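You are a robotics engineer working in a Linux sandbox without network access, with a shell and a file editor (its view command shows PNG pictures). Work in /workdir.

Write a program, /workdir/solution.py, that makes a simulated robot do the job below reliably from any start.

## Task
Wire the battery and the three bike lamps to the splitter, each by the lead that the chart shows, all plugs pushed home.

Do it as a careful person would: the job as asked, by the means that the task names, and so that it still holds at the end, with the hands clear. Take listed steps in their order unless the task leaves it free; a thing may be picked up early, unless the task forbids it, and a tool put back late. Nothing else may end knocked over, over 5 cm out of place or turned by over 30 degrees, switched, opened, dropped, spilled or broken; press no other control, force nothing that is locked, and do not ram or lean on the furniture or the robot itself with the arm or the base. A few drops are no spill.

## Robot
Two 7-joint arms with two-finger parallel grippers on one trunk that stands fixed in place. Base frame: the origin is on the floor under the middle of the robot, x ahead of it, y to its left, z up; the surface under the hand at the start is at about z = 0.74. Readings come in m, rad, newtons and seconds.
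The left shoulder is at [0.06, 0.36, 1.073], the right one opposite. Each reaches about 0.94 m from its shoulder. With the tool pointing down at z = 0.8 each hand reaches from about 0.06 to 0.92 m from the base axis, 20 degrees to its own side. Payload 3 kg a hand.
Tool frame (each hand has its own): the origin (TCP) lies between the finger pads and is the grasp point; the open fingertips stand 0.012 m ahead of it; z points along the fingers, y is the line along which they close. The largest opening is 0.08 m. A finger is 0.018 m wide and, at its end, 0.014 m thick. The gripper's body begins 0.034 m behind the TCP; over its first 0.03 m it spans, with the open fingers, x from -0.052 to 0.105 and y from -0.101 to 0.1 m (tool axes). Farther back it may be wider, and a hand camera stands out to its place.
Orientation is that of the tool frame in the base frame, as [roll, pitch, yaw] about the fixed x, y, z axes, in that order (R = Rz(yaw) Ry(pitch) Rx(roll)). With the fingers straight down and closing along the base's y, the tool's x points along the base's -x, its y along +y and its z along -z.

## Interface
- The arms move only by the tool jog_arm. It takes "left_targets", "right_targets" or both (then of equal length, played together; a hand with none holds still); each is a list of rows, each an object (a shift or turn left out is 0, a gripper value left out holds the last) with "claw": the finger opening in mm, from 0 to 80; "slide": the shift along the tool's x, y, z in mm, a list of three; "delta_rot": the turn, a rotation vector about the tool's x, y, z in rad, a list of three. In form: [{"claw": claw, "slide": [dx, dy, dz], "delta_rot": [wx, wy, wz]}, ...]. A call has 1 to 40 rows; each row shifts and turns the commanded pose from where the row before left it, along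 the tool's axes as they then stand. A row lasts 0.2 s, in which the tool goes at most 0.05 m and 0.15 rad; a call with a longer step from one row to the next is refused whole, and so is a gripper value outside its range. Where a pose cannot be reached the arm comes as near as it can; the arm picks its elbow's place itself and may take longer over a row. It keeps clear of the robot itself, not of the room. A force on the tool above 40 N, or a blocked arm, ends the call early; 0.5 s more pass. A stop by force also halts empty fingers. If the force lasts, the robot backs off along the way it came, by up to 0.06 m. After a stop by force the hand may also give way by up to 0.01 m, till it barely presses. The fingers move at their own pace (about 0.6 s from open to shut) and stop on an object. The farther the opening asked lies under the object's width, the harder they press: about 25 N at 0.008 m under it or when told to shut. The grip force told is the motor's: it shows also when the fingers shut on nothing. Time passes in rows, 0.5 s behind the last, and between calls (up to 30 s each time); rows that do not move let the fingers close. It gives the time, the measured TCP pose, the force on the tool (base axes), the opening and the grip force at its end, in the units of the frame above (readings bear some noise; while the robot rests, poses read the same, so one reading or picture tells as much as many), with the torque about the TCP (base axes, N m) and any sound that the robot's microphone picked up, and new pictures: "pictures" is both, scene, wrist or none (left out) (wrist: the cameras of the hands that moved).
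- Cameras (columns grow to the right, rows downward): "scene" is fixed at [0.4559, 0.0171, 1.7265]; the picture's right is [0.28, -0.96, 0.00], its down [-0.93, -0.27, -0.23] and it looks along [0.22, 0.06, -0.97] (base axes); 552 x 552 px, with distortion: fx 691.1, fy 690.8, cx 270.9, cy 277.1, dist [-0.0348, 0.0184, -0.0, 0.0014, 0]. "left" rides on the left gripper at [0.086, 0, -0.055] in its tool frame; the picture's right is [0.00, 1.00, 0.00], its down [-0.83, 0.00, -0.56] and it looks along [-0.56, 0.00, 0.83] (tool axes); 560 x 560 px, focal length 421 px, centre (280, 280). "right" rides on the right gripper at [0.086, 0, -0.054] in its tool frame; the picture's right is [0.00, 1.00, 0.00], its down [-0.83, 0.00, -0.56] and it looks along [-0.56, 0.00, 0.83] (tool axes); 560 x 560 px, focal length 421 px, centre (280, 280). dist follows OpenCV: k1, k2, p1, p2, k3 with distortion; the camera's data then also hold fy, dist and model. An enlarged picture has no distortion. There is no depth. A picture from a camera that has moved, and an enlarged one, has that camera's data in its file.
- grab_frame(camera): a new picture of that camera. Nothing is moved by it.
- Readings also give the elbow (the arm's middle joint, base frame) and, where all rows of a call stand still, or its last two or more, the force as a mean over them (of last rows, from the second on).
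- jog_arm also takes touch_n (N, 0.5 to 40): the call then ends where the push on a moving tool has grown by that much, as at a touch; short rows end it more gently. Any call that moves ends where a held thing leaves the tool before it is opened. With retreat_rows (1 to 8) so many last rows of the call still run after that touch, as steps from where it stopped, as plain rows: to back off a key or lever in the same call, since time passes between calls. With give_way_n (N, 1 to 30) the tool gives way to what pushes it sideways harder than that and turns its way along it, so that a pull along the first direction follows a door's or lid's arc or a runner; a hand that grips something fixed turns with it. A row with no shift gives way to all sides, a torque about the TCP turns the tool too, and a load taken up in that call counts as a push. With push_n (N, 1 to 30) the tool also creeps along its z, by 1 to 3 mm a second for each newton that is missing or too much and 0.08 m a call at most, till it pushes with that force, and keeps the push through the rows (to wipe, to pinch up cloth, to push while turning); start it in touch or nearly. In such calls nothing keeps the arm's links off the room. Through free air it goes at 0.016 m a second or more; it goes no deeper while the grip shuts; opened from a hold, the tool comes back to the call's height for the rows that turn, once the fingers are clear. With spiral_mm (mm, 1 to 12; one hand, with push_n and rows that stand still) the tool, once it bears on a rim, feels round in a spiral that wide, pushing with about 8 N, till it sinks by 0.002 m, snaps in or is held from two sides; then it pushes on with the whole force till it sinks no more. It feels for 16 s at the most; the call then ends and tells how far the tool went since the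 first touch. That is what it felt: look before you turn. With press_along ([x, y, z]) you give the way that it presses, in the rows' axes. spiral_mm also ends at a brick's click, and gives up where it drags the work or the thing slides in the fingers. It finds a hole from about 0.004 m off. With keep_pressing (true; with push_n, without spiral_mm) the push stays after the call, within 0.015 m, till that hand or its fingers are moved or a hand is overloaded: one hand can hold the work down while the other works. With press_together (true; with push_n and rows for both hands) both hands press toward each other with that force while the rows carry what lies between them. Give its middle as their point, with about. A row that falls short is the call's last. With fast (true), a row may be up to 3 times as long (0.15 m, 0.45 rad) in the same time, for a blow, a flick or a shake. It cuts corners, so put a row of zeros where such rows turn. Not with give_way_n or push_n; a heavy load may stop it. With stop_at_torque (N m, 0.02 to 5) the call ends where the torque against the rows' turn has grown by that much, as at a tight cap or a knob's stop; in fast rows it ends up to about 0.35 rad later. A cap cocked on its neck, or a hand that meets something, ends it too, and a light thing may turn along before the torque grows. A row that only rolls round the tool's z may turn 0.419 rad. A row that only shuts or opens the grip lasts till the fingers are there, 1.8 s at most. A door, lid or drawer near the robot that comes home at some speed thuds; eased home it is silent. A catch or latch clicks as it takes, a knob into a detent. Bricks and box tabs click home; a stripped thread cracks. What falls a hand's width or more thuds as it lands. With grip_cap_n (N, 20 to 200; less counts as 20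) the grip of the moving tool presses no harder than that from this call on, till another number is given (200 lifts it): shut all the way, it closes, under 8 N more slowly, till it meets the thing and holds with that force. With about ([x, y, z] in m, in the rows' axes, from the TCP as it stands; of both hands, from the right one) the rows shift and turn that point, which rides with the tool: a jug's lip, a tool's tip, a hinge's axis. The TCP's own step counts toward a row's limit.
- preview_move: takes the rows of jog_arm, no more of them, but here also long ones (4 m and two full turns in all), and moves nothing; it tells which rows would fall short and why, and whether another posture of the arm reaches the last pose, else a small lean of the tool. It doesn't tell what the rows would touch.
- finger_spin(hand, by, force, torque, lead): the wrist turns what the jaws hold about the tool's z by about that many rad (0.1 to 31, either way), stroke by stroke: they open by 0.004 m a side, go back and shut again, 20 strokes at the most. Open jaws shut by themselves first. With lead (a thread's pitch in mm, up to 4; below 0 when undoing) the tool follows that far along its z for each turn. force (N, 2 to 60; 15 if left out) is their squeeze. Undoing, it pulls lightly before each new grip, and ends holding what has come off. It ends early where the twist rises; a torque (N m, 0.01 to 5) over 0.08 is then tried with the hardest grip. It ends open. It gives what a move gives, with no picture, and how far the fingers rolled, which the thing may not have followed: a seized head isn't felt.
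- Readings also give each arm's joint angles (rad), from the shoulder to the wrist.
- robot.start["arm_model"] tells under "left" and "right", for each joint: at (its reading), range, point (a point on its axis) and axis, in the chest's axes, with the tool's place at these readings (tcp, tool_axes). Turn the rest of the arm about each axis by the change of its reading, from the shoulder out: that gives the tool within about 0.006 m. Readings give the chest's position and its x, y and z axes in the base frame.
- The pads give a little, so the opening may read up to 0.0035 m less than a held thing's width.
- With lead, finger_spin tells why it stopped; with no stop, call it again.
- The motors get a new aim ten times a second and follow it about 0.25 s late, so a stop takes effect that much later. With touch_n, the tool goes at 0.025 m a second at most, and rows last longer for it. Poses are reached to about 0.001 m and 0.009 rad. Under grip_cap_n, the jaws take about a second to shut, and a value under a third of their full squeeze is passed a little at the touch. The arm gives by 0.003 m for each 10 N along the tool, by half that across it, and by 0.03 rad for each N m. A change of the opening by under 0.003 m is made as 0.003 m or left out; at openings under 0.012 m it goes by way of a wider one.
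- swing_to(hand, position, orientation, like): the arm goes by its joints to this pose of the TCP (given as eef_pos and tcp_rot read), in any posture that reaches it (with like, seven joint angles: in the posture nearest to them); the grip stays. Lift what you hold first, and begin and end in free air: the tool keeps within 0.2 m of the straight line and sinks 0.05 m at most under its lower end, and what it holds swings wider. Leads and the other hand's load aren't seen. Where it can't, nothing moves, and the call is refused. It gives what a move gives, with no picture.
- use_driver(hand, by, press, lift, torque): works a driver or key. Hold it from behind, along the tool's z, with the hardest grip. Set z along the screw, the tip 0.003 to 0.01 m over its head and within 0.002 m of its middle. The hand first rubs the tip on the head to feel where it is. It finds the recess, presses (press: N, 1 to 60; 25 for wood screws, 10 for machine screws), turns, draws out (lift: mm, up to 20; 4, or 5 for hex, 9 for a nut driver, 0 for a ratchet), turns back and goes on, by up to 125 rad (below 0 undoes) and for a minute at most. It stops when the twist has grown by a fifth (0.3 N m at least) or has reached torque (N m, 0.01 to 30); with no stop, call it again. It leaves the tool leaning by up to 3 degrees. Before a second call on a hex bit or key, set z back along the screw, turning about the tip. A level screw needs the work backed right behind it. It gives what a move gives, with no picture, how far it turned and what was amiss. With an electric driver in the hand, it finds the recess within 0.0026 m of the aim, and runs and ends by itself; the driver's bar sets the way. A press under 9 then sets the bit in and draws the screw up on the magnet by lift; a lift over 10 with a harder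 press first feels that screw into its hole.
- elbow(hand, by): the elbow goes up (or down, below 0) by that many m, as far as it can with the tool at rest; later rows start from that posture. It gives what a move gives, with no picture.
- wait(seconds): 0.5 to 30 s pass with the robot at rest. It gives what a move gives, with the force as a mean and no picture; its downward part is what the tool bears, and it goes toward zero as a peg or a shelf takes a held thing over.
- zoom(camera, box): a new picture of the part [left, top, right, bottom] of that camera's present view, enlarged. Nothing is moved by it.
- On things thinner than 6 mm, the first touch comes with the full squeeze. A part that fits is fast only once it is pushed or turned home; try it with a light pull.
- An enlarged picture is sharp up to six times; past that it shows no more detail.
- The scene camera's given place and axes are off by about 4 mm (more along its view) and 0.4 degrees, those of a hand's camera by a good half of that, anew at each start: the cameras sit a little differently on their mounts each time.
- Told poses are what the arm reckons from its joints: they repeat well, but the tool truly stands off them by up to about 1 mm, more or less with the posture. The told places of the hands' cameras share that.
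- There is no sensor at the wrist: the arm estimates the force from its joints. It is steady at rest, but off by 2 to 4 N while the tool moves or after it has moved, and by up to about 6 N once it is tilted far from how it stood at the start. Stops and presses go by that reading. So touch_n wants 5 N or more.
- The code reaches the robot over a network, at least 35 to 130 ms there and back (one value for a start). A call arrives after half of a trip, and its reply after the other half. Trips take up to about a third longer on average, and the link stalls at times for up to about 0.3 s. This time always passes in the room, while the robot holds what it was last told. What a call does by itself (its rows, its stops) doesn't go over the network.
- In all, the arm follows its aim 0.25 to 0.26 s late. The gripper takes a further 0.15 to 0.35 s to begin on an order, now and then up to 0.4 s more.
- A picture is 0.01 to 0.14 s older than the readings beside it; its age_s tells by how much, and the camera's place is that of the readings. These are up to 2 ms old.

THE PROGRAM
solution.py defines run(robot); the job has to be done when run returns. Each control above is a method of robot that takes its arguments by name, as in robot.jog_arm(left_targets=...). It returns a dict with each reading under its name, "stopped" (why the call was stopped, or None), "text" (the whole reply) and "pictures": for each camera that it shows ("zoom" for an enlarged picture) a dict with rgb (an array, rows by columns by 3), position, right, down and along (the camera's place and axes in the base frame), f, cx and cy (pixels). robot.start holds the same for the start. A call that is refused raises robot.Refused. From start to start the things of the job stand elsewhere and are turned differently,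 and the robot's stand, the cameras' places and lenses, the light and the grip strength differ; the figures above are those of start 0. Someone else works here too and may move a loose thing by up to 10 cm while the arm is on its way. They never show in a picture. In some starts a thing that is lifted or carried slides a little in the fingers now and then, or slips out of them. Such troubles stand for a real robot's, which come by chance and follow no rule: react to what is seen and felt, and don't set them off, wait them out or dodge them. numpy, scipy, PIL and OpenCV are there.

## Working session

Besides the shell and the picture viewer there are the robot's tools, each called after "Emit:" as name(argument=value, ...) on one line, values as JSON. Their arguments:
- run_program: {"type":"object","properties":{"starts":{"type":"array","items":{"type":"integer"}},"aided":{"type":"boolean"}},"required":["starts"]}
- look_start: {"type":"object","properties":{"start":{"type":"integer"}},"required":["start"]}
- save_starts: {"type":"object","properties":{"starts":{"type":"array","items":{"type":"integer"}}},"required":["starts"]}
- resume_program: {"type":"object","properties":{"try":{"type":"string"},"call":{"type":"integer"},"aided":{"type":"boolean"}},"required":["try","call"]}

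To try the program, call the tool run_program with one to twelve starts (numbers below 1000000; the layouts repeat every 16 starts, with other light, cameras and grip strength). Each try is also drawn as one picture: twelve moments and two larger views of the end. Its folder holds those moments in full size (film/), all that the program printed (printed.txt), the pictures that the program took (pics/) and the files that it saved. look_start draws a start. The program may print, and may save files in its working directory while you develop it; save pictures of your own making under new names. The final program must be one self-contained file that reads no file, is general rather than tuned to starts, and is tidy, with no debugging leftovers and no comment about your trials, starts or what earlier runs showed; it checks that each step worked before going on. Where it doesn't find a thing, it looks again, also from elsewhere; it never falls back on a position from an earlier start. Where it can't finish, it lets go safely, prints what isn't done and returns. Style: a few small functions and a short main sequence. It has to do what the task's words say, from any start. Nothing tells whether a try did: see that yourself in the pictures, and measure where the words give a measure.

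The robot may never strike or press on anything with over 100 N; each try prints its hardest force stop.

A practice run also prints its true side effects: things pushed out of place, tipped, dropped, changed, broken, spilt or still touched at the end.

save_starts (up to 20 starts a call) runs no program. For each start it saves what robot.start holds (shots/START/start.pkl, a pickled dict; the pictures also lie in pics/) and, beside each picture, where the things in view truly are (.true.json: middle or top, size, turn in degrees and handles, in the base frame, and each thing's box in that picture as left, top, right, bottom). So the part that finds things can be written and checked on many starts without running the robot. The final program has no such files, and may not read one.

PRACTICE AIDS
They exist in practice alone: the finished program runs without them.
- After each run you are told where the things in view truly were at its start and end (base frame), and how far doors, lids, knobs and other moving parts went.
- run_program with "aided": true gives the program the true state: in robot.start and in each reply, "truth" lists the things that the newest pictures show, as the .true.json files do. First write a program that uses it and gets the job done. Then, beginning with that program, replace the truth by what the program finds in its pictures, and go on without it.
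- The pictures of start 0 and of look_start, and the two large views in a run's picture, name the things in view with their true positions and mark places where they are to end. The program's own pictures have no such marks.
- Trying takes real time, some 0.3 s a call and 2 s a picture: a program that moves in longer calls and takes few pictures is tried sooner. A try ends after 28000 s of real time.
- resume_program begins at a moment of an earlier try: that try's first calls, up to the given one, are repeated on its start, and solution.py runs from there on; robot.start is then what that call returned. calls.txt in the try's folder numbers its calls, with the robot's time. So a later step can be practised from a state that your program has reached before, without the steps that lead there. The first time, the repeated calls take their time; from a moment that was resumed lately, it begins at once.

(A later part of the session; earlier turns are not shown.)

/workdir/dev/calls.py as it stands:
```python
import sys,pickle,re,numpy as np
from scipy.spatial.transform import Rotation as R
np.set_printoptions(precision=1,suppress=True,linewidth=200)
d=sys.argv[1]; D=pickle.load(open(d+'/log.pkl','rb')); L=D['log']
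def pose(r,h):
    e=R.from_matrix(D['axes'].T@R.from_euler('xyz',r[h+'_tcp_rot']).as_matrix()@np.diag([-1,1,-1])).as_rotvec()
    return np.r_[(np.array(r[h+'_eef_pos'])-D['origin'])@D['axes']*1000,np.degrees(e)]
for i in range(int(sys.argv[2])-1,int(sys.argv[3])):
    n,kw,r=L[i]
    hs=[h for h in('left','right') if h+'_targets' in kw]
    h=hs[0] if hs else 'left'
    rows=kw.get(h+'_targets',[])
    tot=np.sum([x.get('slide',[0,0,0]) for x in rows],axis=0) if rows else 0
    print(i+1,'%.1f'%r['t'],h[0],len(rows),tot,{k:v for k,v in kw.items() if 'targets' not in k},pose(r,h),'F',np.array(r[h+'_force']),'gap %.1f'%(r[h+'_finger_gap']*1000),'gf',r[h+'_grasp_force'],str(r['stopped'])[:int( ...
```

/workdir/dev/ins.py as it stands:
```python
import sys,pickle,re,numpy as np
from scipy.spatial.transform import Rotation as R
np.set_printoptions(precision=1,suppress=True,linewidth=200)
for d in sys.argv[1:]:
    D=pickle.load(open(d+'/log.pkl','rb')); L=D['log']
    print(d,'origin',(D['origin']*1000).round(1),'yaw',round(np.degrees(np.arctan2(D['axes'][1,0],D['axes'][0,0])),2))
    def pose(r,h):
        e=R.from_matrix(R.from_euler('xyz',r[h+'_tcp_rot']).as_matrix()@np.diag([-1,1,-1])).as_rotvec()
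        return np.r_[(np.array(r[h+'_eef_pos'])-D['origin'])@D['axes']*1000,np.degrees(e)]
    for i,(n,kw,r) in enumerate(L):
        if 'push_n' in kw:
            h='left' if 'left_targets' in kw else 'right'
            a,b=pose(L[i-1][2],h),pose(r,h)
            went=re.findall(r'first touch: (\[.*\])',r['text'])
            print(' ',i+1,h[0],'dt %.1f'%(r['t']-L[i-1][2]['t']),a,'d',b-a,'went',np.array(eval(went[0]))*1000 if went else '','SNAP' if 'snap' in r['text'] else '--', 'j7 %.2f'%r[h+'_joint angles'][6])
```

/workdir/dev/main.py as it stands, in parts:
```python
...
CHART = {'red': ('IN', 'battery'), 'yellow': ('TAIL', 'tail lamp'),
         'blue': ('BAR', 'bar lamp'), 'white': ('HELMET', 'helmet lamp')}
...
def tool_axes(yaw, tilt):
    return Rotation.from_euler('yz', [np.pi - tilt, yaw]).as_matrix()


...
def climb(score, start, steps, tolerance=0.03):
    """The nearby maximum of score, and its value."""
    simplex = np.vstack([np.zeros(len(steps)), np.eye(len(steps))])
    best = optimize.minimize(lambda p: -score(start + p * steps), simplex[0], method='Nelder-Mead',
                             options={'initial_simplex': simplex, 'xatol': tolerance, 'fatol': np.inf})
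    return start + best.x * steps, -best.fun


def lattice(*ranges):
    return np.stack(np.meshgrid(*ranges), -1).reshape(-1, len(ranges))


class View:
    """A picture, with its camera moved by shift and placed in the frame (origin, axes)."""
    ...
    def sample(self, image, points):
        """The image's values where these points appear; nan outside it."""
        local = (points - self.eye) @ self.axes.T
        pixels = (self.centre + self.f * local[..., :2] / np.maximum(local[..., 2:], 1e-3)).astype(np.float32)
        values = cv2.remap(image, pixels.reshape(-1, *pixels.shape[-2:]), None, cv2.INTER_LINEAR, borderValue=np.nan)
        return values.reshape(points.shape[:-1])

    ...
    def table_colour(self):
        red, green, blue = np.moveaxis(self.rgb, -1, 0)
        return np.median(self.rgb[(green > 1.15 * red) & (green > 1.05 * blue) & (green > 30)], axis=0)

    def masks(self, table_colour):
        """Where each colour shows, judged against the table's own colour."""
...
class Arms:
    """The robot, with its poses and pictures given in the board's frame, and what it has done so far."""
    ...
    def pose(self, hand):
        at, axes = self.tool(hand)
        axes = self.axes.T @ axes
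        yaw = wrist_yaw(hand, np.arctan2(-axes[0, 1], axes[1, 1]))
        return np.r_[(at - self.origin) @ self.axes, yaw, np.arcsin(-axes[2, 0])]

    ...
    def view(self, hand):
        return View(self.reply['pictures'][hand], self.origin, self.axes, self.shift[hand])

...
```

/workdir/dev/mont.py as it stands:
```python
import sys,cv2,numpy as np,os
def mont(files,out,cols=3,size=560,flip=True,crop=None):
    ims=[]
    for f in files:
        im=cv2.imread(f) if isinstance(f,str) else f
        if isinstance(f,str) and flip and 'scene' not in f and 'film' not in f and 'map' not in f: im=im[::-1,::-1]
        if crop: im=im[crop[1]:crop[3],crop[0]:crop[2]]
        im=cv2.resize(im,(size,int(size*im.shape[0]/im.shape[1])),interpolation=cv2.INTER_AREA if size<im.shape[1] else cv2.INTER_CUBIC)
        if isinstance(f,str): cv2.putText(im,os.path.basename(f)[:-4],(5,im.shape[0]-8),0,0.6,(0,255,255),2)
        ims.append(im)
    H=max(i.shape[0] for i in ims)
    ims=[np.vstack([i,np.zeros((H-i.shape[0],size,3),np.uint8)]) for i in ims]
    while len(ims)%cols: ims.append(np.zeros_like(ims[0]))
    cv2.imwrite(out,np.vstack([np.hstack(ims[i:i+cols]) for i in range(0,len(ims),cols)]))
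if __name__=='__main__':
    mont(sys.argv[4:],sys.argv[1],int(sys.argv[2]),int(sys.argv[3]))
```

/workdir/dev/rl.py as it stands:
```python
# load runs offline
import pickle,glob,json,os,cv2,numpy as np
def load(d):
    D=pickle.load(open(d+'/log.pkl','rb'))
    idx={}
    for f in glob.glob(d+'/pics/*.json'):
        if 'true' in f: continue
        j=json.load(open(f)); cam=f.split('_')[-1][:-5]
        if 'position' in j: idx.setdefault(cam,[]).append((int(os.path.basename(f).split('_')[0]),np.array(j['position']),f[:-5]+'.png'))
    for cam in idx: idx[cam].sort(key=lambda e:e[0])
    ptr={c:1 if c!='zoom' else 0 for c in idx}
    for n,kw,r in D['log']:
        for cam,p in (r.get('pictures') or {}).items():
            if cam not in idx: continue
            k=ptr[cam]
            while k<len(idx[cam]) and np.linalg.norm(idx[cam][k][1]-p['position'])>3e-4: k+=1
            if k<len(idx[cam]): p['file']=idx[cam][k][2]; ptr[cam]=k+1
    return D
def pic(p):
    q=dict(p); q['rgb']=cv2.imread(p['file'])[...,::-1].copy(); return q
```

```bash
cd /workdir && python3 dev/mont.py /tmp/m.png 2 600 runs/011_start20/map{14,16,19,20,21,22}.png; python3 dev/calls.py runs/011_start20 170 199 40 | cut -c1-170
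```

```text
170 450.8 r 2 [  1.6  -0.1 -60.5] {'pictures': 'none'} [-13.3 -16.9 110.3  -0.3   1.5  -0.1] F [ 0.8 -1.1  0.6] gap 19.5 gf 0.0 None 
171 453.9 l 9 [ -95.8 -319.9    3.2] {'pictures': 'wrist'} [-124.   180.4  285.1   -0.    14.7    0.3] F [ 1.1 -1.1 -1.3] gap 19.8 gf 0.1 None 
172 457.7 l 9 [ 96.  319.9  -1.2] {'pictures': 'wrist'} [-219.4  499.7  300.2    0.1    0.1   -0.1] F [ 2.6 -1.5 -1.5] gap 19.8 gf 0.1 None 
173 458.8 r 2 [ 1.8 -0.7 37.4] {'pictures': 'none'} [-205.5 -184.1   26.7    0.     0.1  -39.7] F [-0.1 -0.2  1.1] gap 19.5 gf 0.1 None 
174 462.0 r 13 [ 0.2 -0.4 12.7] {'touch_n': 6} [-205.6 -184.1   15.     0.     0.1  -39.7] F [ 0.9 -1.1  3.6] gap 19.5 gf 0.0 None 
175 463.2 r 1 [0 0 0] {'pictures': 'wrist'} [-205.8 -184.    14.5   -0.1   -0.5  -39.7] F [ 1.2 -1.5  2.5] gap 11.5 gf 43.0 None 
176 466.1 r 11 [-39.9  40.  -13.3] {'pictures': 'none'} [-150.6 -200.1   27.     0.2    0.   -90. ] F [-0.7 -1.5  0.7] gap 11.5 gf 43.9 None 
177 469.1 r 12 [ 0.1  0.6 12. ] {'touch_n': 6} [-149.7 -201.    14.8   -0.     0.5  -90. ] F [ 0.1 -1.1  0.8] gap 11.5 gf 43.9 None 
178 470.6 r 1 [0 0 0] {} [-149.7 -201.    14.8   -0.     0.5  -90. ] F [ 0.2 -1.2  1.1] gap 19.5 gf 0.6 None 
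179 471.9 r 3 [  0.5  -0.2 -95.2] {'pictures': 'none'} [-150.3 -200.6  110.     0.2    0.   -89.9] F [ 0.6 -0.9 -0.9] gap 19.5 gf 0.1 None 
180 475.0 l 12 [ -95.5 -319.6    3.9] {'pictures': 'wrist'} [-126.1  179.6  285.2   -0.    14.8   -0.2] F [ 3.3 -3.6 -0.6] gap 19.8 gf 0.1 None 
181 478.4 l 11 [ 95.5 320.2  -1.1] {'pictures': 'wrist'} [-220.8  500.1  300.    -0.1   -0.1   -0. ] F [ 2.9 -2.1 -2.5] gap 19.8 gf 0.2 None 
182 479.5 r 2 [-0.8 -2.5 38. ] {'pictures': 'none'} [-207.8 -243.    27.    -0.2   -0.1  -60.9] F [-0.2 -0.7  0.4] gap 19.5 gf 0.3 None 
183 482.7 r 13 [-0.6 -0.  13. ] {'touch_n': 6} [-207.6 -244.5   13.1    0.2   -0.   -60.4] F [1.2 0.  0.7] gap 19.5 gf 0.1 None 
184 484.0 r 1 [0 0 0] {'pictures': 'wrist'} [-207.6 -244.5   13.1    0.2   -0.   -60.5] F [1.2 0.  0.5] gap 11.8 gf 43.9 None 
185 486.3 r 8 [ 23.9  68.1 -14.9] {'pictures': 'none'} [-149.9 -199.    27.9   -0.3    0.2  -90. ] F [ 0.  -2.1  0.6] gap 11.8 gf 43.8 None 
186 489.5 r 13 [-1.  -0.1 12.9] {'touch_n': 6} [-150.3 -200.6   14.3    0.3   -0.1  -90.1] F [-0.6 -0.4  0.2] gap 11.8 gf 43.9 None 
187 491.2 r 1 [0 0 0] {} [-150.2 -200.6   14.4    0.3   -0.1  -90.1] F [-0.6 -0.3  0.4] gap 19.8 gf 0.3 None 
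188 492.4 r 3 [  0.2   0.1 -95.6] {'pictures': 'none'} [-149.5 -200.6  110.5    0.1    0.4  -90.1] F [ 0.8 -1.1  0.3] gap 19.8 gf 0.0 None 
189 495.4 l 12 [ -96.2 -320.     3.9] {'pictures': 'wrist'} [-124.5  180.8  284.4    0.    15.     0.1] F [ 2.3 -1.8 -2.4] gap 19.8 gf 0.0 None 
190 499.3 l 13 [ 96.2 319.3  -1.6] {'pictures': 'wrist'} [-220.1  499.6  300.7    0.3   -0.1   -0. ] F [ 2.2 -1.  -1. ] gap 19.8 gf 0.0 None 
191 500.4 r 2 [-1.7 -1.4 37.9] {'pictures': 'none'} [-227.  -255.2   26.6   -0.4    0.2  -76.9] F [ 0.2 -0.3  0.7] gap 19.8 gf 0.0 None 
192 503.6 r 13 [ 0.5 -0.5 12.6] {'touch_n': 6} [-227.6 -255.    13.8    0.2   -0.3  -76.5] F [ 0.5 -1.   0.4] gap 19.8 gf 0.0 None 
193 504.7 r 1 [0 0 0] {'pictures': 'wrist'} [-227.6 -255.    13.9    0.2   -0.3  -76.5] F [ 0.6 -1.   0.6] gap 11.5 gf 43.9 None 
194 509.3 r 20 [-166.    69.9  -36.2] {'pictures': 'wrist'} [ -44.2 -211.    49.6    0.1    0.5   -0. ] F [0.5 0.1 0.8] gap 11.5 gf 43.9 None 
195 510.4 r 2 [-17.3  -0.5  -0.6] {'pictures': 'none'} [ -28.2 -211.9   49.     0.    -0.5   -0. ] F [ 1.2 -1.3  0.1] gap 11.5 gf 44.0 None 
196 514.6 r 3 [0 0 0] {'push_n': 24, 'spiral_mm': 6, 'press_along': [-1, 0, 0]} [ -13.7 -211.2   50.    -0.1    1.4   -0. ] F [-1.8 -1.1 -0.3] gap 11.5 gf 43.5 stopped in
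197 515.9 r 1 [0 0 0] {} [ -13.7 -211.2   50.    -0.1    1.4   -0. ] F [-0.3 -1.4 -0.5] gap 19.5 gf 0.1 None 
198 516.9 r 2 [  1.4  -0.  -60. ] {'pictures': 'none'} [ -13.5 -211.1  109.7   -0.1    1.4    0. ] F [ 0.8 -1.3  0.3] gap 19.5 gf 0.0 None 
199 520.2 l 9 [ -95.6 -319.5    4.4] {'pictures': 'wrist'} [-126.   179.8  285.1   -0.1   14.9    0.2] F [ 3.4 -2.3 -1. ] gap 19.8 gf 0.0 None 
```

View /tmp/m.png

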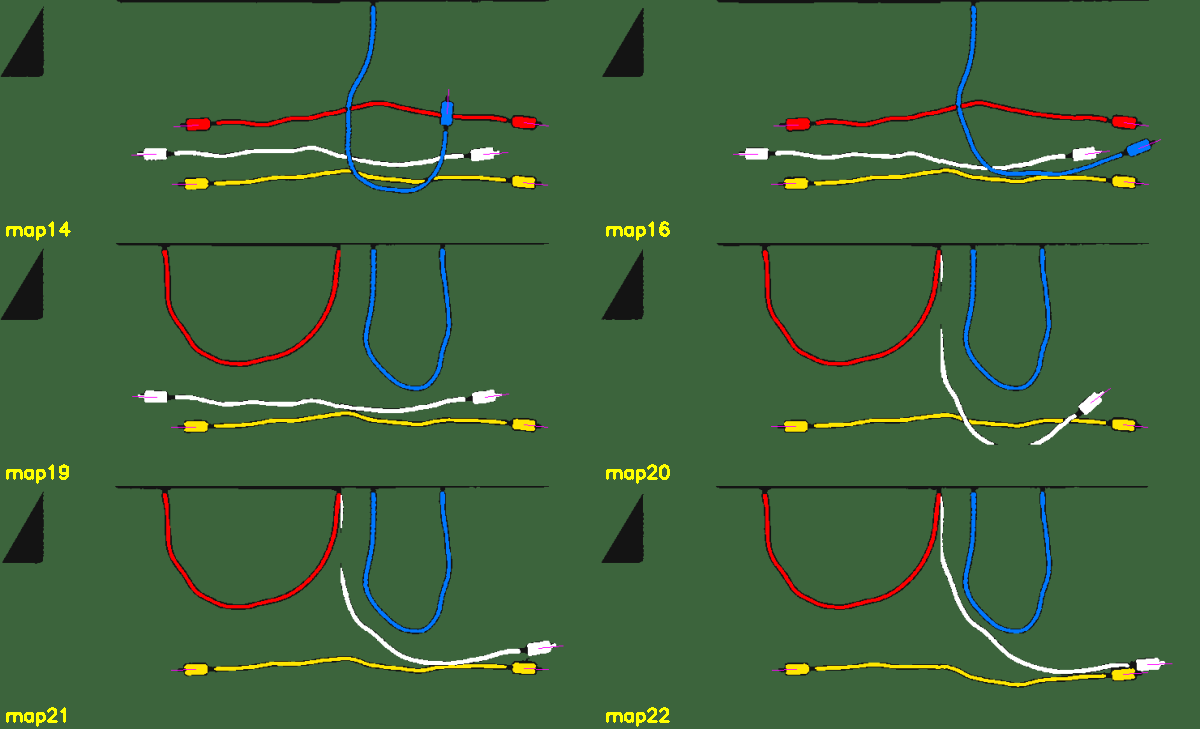

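```bash
cd /workdir && cat > dev/mapsat.py <<'EOF'
# maps after the k-th successful plug_in of each run
import sys,re,cv2; sys.path.insert(0,'dev'); import mont
ks=[int(k) for k in sys.argv[1].split(',')]; ims=[]
for d in sys.argv[2:]:
    n=0; got={}
    for l in open(d+'/notes.txt'):
        if 'pushed' in l and 'True' in l: n+=1
        m=re.search(r'\] map (\d+)',l)
        if m: got.setdefault(n,int(m.group(1)))
    for k in ks:
        im=cv2.imread(f'{d}/map{got.get(k,0):02d}.png')[:270,80:720].copy()
        cv2.putText(im,f'{d[5:]} {k}',(5,20),0,0.6,(0,255,255),2); cv2.line(im,(0,251),(640,251),(200,200,200),1); ims.append(im)
mont.mont(ims,'/tmp/m.png',len(ks) if len(ks)>2 else 4,400)
EOF
python3 dev/mapsat.py 1,3,5,7 runs/011_start2[1-8]
```

```text
(no output)
```

View /tmp/m.png

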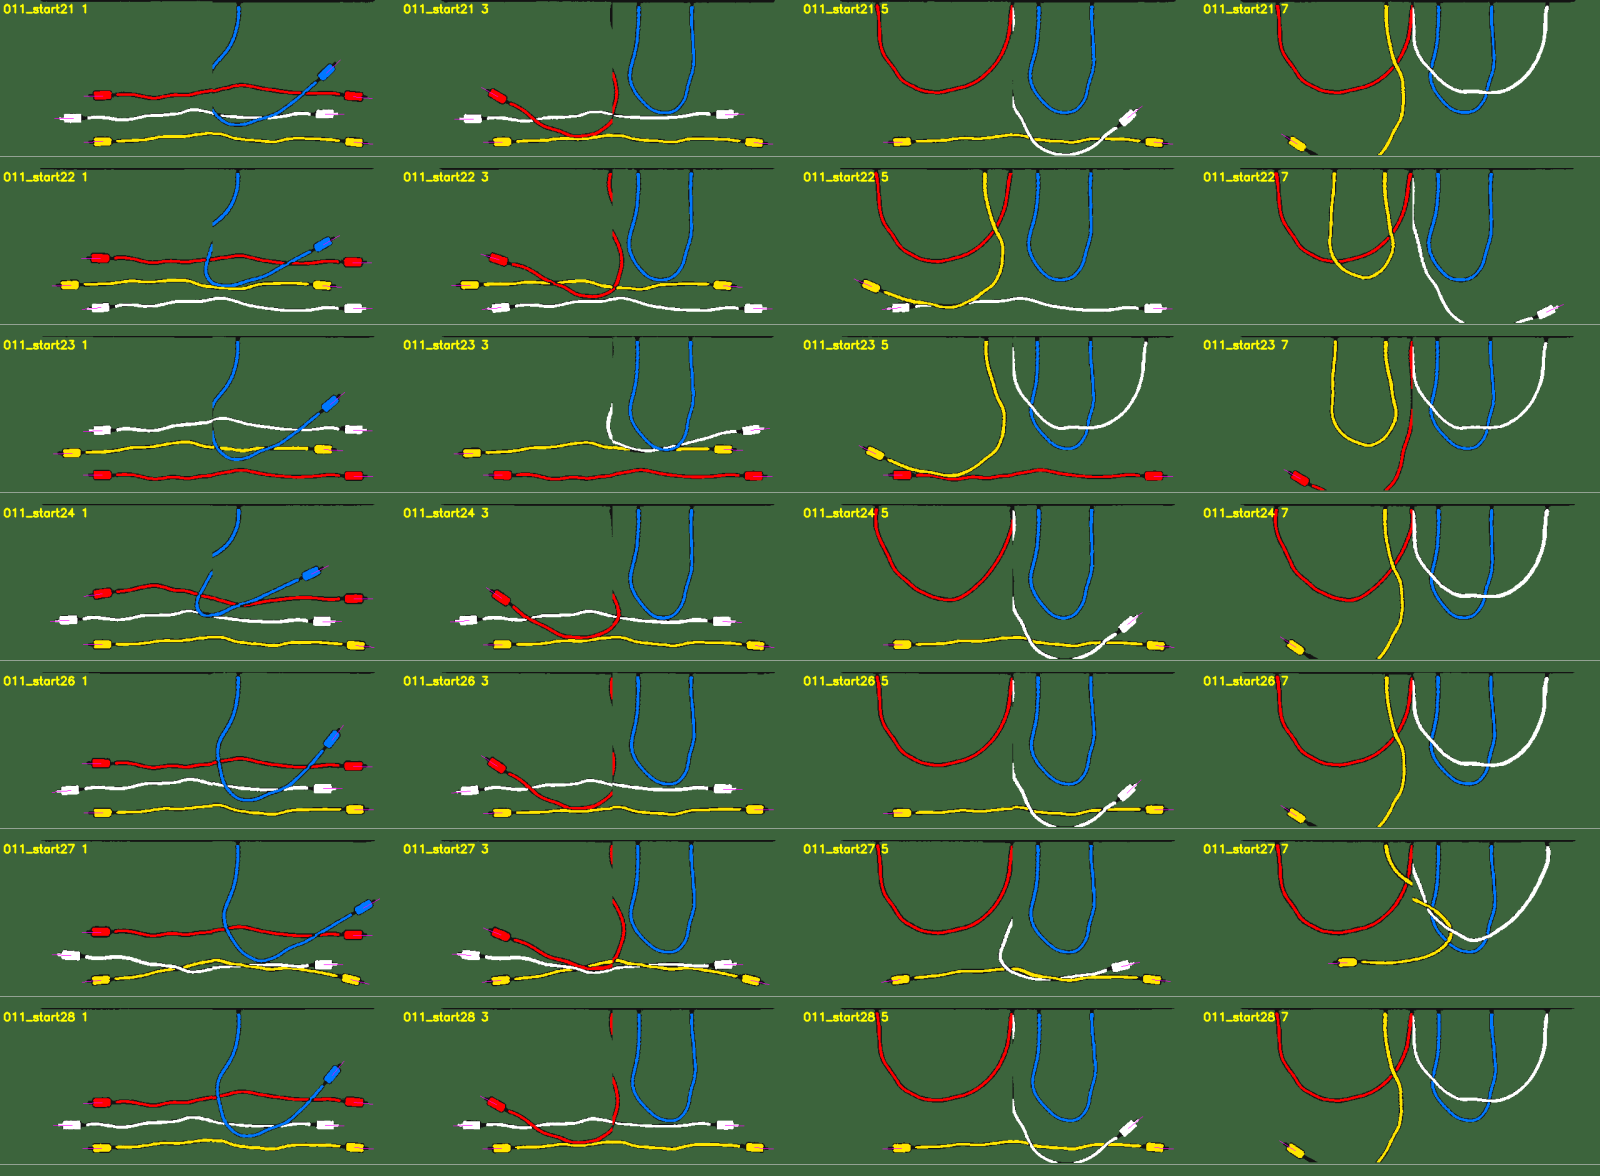

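```bash
cd /workdir && cat > dev/inhand.py <<'EOF'
import sys,cv2,numpy as np; sys.path.insert(0,'dev'); import rl,mont
# run:call ... -> pinch picture and ready picture before that push
ims=[]
for a in sys.argv[1:]:
    d,c=a.split(':'); D=rl.load('runs/'+d); L=D['log']; c=int(c)
    h='left' if 'left_targets' in L[c-1][1] else 'right'
    fs=[L[i][2]['pictures'][h]['file'] for i in range(c-1,c-8,-1) if h in (L[i][2].get('pictures') or {})][:2][::-1]
    for f in fs:
        im=cv2.imread(f)[::-1,::-1][40:300,170:390].copy(); cv2.putText(im,a[4:],(2,12),0,0.45,(0,255,255),1); ims.append(im)
mont.mont(ims,'/tmp/m.png',4,400)
EOF
python3 dev/ins.py runs/011_start20 runs/011_start22; python3 dev/inhand.py 011_start20:105 011_start20:138 011_start22:119 011_start22:160 011_start21:107 011_start20:95 2>&1 | tail -3
```

```text
runs/011_start20 origin [712.6 -70.1 740.4] yaw -0.07
  95 r dt 3.9 [-26.4 -57.   48.9  -0.2  -0.3   0. ] d [11.9  0.7 -0.1 -0.3  1.4 -0.2] went [7.7 0.2 0.4] SNAP j7 0.31
  105 r dt 9.7 [ -28.7 -132.5   48.7    0.1   -0.    -0.2] d [ 9.6  0.3  1.  -0.2  2.1  0.1] went [3.5 0.  0.6] -- j7 0.23
  106 r dt 8.8 [ -19.1 -132.2   49.7   -0.1    2.1   -0.1] d [ 0.2  0.   0.7  0.3  2.3 -0.4] went [0.1 0.1 0.8] -- j7 0.22
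  138 r dt 4.1 [ -27.9 -132.2   49.5    0.     0.1    0.1] d [11.7 -0.1 -0.5 -0.2  1.2  0. ] went [7.3 0.  0.3] SNAP j7 0.25
  148 r dt 4.1 [-27.5  19.2  48.8   0.    0.1  -0. ] d [12.8  0.7 -0.1 -0.2  0.9  0.1] went [7.2 0.2 0.2] SNAP j7 0.55
  158 l dt 10.5 [-27.5 212.8  48.6   0.1   0.2  -0.4] d [11.5 -0.5  0.4 -0.7  1.1  1.3] went [ 6.7 -0.4  0.4] SNAP j7 0.28
  168 r dt 4.0 [-27.4 -18.5  49.3  -0.2   0.   -0.1] d [13.1  0.3  0.3 -0.1  1.5 -0.1] went [7.4 0.1 0.5] SNAP j7 0.47
  196 r dt 4.2 [ -28.2 -211.9   49.     0.    -0.5   -0.1] d [14.5  0.7  1.  -0.1  1.9  0. ] went [7.5 0.1 0.5] SNAP j7 0.20
runs/011_start22 origin [612.4 -20.1 740.8] yaw -0.2
  99 l dt 4.5 [-28.1 -56.6  49.4   0.2  -0.1  -0.4] d [11.8 -0.3  0.3  0.9  1.2  0.1] went [ 7.  -0.1  0.5] SNAP j7 0.83
  109 r dt 4.1 [ -26.7 -133.3   51.3   -0.     0.1   -0.1] d [11.1  1.2 -0.4 -0.3  1.5 -0.2] went [7.3 0.1 0.3] SNAP j7 1.03
  119 r dt 17.4 [-26.8  19.   50.8   0.2  -0.1  -0.1] d [ 7.1  0.5  0.  -0.4  0.7  0.5] went [ 3.  -0.2  0.9] -- j7 0.32
  120 r dt 9.1 [-19.7  19.5  50.8  -0.2   0.6   0.4] d [ 4.1  1.2 -1.  -3.1 -1.5 -2.3] went [ 4.2  1.3 -1.2] SNAP j7 0.42
  130 l dt 4.7 [-26.6 212.9  48.9   0.   -0.1  -0. ] d [11.3 -0.4 -0.2 -0.2  1.5 -0.5] went [7.  0.2 0.2] SNAP j7 0.39
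  140 l dt 5.1 [-26.9  57.1  48.5  -0.1  -0.2  -0.3] d [10.9  0.4  0.6  0.7  1.1 -0.1] went [7.3 0.  0.3] SNAP j7 0.62
  150 l dt 8.7 [-27.4 129.   49.6   0.1   0.1  -0.4] d [12.6  0.1 -0.1  0.2  2.  -1.8] went [7.3 0.6 0.7] SNAP j7 0.55
  160 r dt 17.4 [-26.9 -17.5  49.8  -0.2  -0.    0. ] d [ 8.2 -0.6  0.5 -2.8  1.   0.1] went [2.9 0.1 1.4] -- j7 0.27
  161 r dt 9.2 [-18.7 -18.1  50.3  -3.    1.    0.1] d [ 4.1  1.4 -1.2 -3.7 -1.9 -2.5] went [ 4.3  1.4 -1.2] SNAP j7 0.38
  171 r dt 4.6 [ -27.  -212.    49.6   -0.2   -0.     0. ] d [14.7  1.   0.1 -0.3  1.5 -0.3] went [7.5 0.2 0.4] SNAP j7 -0.06
```

View /tmp/m.png

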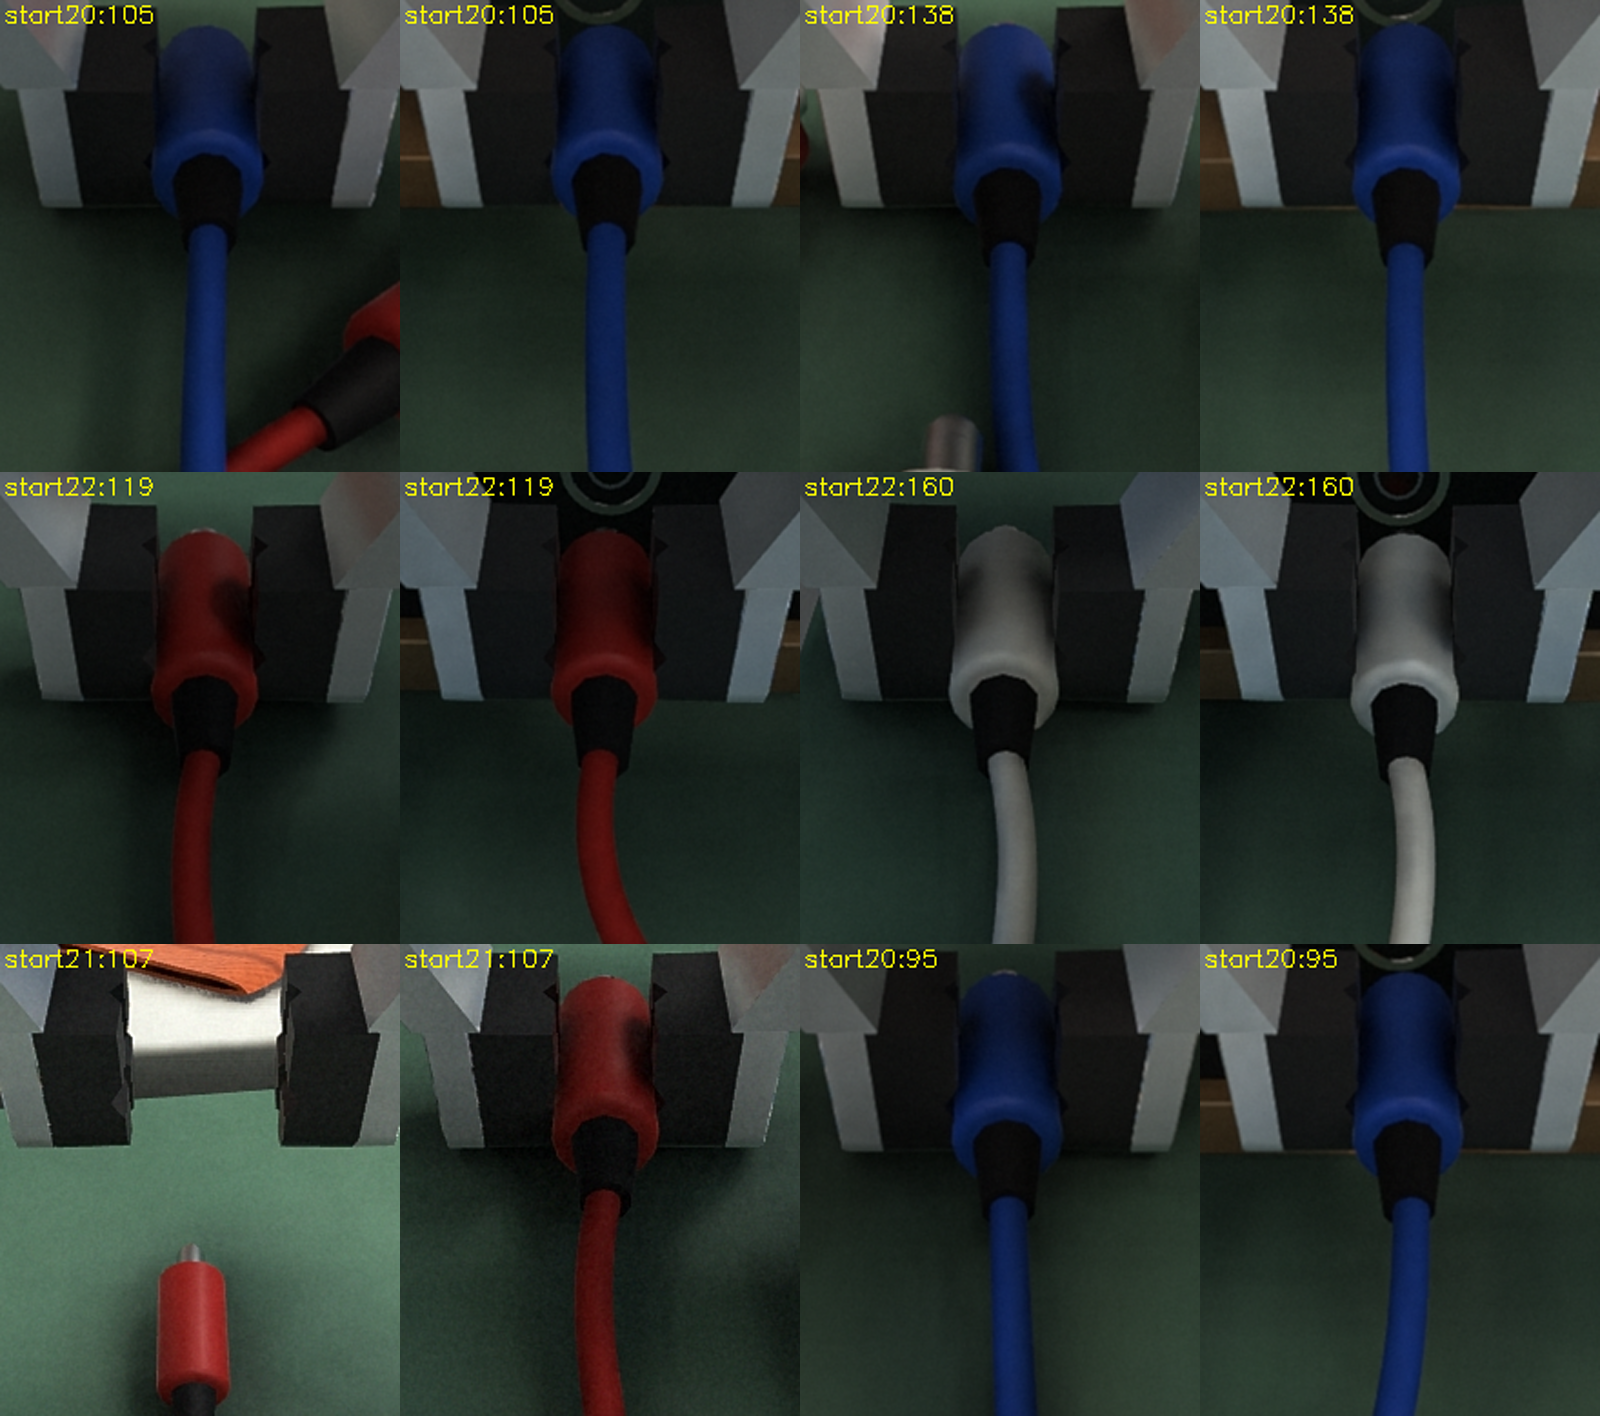

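```bash
cd /workdir && cat > dev/t9.py <<'EOF'
# offline: in-hand plug fit on recorded pushes
import sys,re,pickle,glob; sys.path.insert(0,'dev')
import rl,numpy as np,cv2
exec(open('dev/main.py').read())
np.set_printoptions(precision=1,suppress=True,linewidth=200)
def cases(dirs):
    for d in dirs:
        D=rl.load(d); L=D['log']; notes=open(d+'/notes.txt').read().splitlines()
        for k,l in enumerate(notes):
            m=re.match(r'\[\d+s #(\d+)\] ring (.*?) \[',l)
            if not m: continue
            c=int(m.group(1)); name=m.group(2); colour=[x for x in CHART if name in CHART[x]][0]
            r=dict(L[c-1][2]); h='left' if 'left_targets' in L[c-1][1] else 'right'
            r['pictures']={h:rl.pic(r['pictures'][h])}
            class Rb: start=r
            a=Arms(Rb); a.origin,a.axes,a.shift,a.table_colour=D['origin'],D['axes'],D['shift'],D['table_colour']
            pin=[i for i in range(c-2,c-5,-1) if L[i][1].get(h+'_targets')==[{'claw':0}]][0]
            zp=(np.array(L[pin][2][h+'_eef_pos'])-D['origin'])[2]
            res=[('S' if 'True' in x else 'x') for x in notes[k+1:k+3] if 'pushed' in x]
            yield dict(id=f'{d[5:]}:{c}',arms=a,hand=h,colour=colour,zp=zp,res=''.join(res),dt=L[c+1][2]['t']-L[c][2]['t'],name=name)
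if __name__=='__main__':
    C=[]
    for c in cases(sys.argv[1:]):
        a=c.pop('arms'); v=a.view(c['hand']); c.update(view=(a.reply['pictures'][c['hand']],a.origin,a.axes,a.shift[c['hand']]),pose=a.pose(c['hand']),tc=a.table_colour[c['hand']]); C.append(c)
    pickle.dump(C,open('/tmp/held.pkl','wb')); print(len(C))
EOF
python3 dev/t9.py runs/007_* runs/011_*
cat > dev/t10.py <<'EOF'
import sys,pickle; sys.path.insert(0,'dev'); import mont
exec(open('dev/main.py').read())
C=pickle.load(open('/tmp/held.pkl','rb')); ims=[]
for c in C[::4][:24]:
    v=View(*c['view']); m=v.masks(v.table_colour())
    im=v.rgb[...,::-1].astype(np.uint8).copy(); o=np.zeros_like(im); o[m[c['colour']]>0]=(255,255,255); o[m['black']>0]=(120,0,0)
    ims.append(np.hstack([x[::-1,::-1][30:210,230:330] for x in (im,o)]))
mont.mont(ims,'/tmp/m.png',6,260)
EOF
python3 dev/t10.py
```

```text
96
```

View /tmp/m.png

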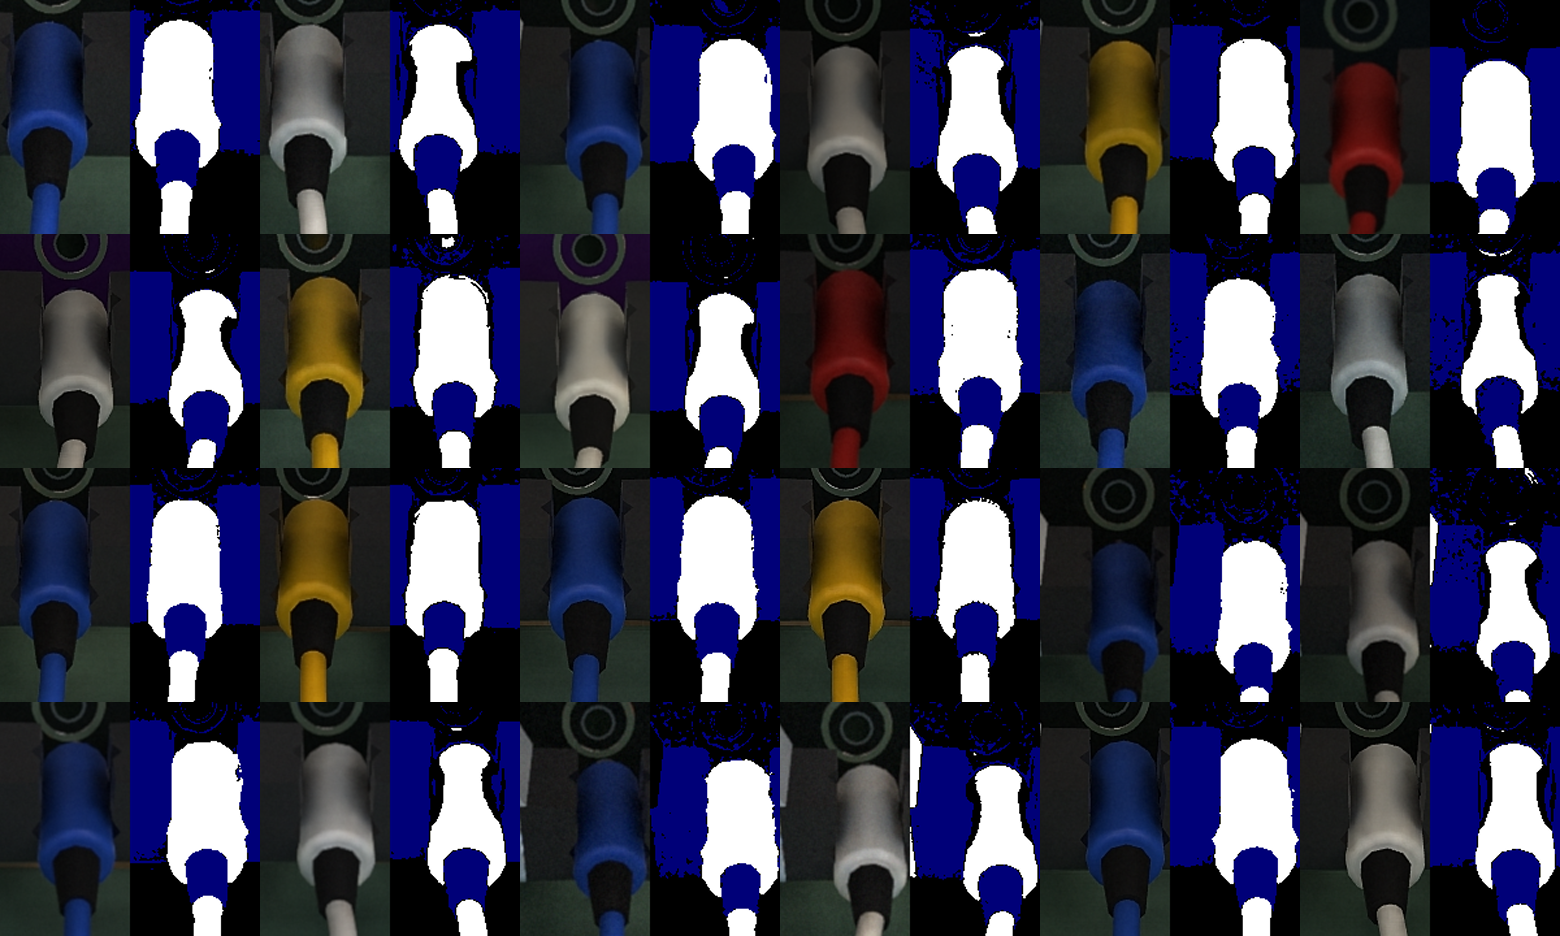

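```bash
cd /workdir && cat > dev/t10.py <<'EOF'
import sys,pickle; sys.path.insert(0,'dev'); import mont
exec(open('dev/main.py').read())
np.set_printoptions(precision=2,suppress=True,linewidth=200)
C=pickle.load(open('/tmp/held.pkl','rb'))
RIMS=[(12.2,6.2,np.linspace(-0.7,0.7,9),(0.6,0.8)),(-13,4.1,np.linspace(-1.2,1.2,9),(-0.6,-0.8)),(-23.5,2.6,np.linspace(-0.6,0.6,9),(0.6,0.8)),
      (-12.2,6.4,np.r_[np.linspace(-2.2,-1.7,5),np.linspace(1.7,2.2,5)],(0,1))]
def pts(rims,band):
    return np.vstack([np.c_[np.full(len(a),s+band*o[0]),(r+band*o[1])*np.sin(a),(r+band*o[1])*np.cos(a)] for s,r,a,o in rims])/1000
def place(p,g):
    g=np.atleast_2d(g); c,s=np.cos(g[:,3:]),np.sin(g[:,3:])
    return np.stack([g[:,:1]+c*p[:,0]-s*p[:,2],g[:,1:2]+p[:,1],g[:,2:3]+s*p[:,0]+c*p[:,2]],-1)
def prep(c):
    pic,o,ax,sh=c['view']; pose=c['pose']
    v=View(pic,o+ax@pose[:3],ax@tool_axes(*pose[3:])@np.diag([-1,1,-1]),sh)
    val=np.sqrt(v.rgb.max(axis=2)); return v,cv2.GaussianBlur(val,(0,0),1.0),cv2.GaussianBlur(val,(0,0),2.5)
def score(v,im,g,rims,band):
    a,b=v.sample(im,place(pts(rims,-band),g)),v.sample(im,place(pts(rims,band),g))
    return np.nan_to_num((a-b)/(a+b)).mean(axis=-1)
def fit(P,rims,g0=None):
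    v,sharp,soft=P
    if g0 is None:
        G=lattice(np.arange(-0.006,0.0101,0.0008),0,np.arange(-0.013,-0.002,0.0008),np.radians(np.arange(-15,15.1,2.5)))
        g0=G[score(v,soft,G,rims,0.8).argmax()]
    return climb(lambda g:score(v,sharp,g,rims,0.4)[0],g0,[0.0005,0.0003,0.0005,0.02])
if __name__=='__main__':
    Ps=[prep(c) for c in C]; rims=[list(r) for r in RIMS]
    for it in range(3):
        F=[fit(P,rims,None if it==0 else F[i][0]) for i,P in enumerate(Ps)]
        G=np.array([f[0] for f in F]); exp=np.array([0.0065-c['zp'] for c in C])
        print('med x,y,dz,pitch',np.median(G[:,0])*1000,np.median(G[:,1])*1000,np.median(G[:,2]-exp)*1000,np.degrees(np.median(G[:,3])),'std',G[:,0].std()*1000,(G[:,2]-exp).std()*1000,np.degrees(G[:,3].std()))
        G[:,0]+=0.002-np.median(G[:,0]); G[:,2]-=np.median(G[:,2]-exp); G[:,3]-=np.median(G[:,3])
        for k in range(4):
            def sc(p): return np.mean([score(P[0],P[1],g,[[p[0],p[1],*rims[k][2:]]],0.4)[0] for P,g in list(zip(Ps,G))[::2]])
            cand=lattice(rims[k][0]+np.arange(-2,2.1,0.25),rims[k][1]+np.arange(-0.6,0.7,0.3))
            b=cand[np.argmax([sc(p) for p in cand])]; b,_=climb(sc,b,[0.2,0.1],0.1); rims[k][:2]=b
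        print([tuple(np.round(r[:2],2)) for r in rims]); F=[(g,0) for g in G]
    pickle.dump(rims,open('/tmp/rims.pkl','wb'))
EOF
time python3 dev/t10.py
```

```text
med x,y,dz,pitch 1.9905900681035038 -0.0029051989549508106 0.12155804606587238 2.3948673868945254 std 1.2868635236118575 0.8354754845108616 1.829717450031342
[(np.float64(12.25), np.float64(6.66)), (np.float64(-13.74), np.float64(3.86)), (np.float64(-23.07), np.float64(1.51)), (np.float64(-10.53), np.float64(6.94))]
med x,y,dz,pitch 1.3945570199728574 0.015792436590792346 0.18095244665581245 -0.30312334811064134 std 1.2538476997055872 0.8743949281427154 1.816839890232352
[(np.float64(11.9), np.float64(6.66)), (np.float64(-14.09), np.float64(3.88)), (np.float64(-23.25), np.float64(1.45)), (np.float64(-10.8), np.float64(6.95))]
med x,y,dz,pitch 1.792528898183168 -0.0016019753765767013 0.20618754090629116 -0.1214905291799321 std 1.2403475791069052 0.8820865442792216 1.8388237284150666
[(np.float64(12.05), np.float64(6.65)), (np.float64(-14.03), np.float64(3.9)), (np.float64(-23.01), np.float64(1.29)), (np.float64(-10.71), np.float64(6.97))]
real	0m14.618s
user	0m13.554s
sys	0m0.897s
```

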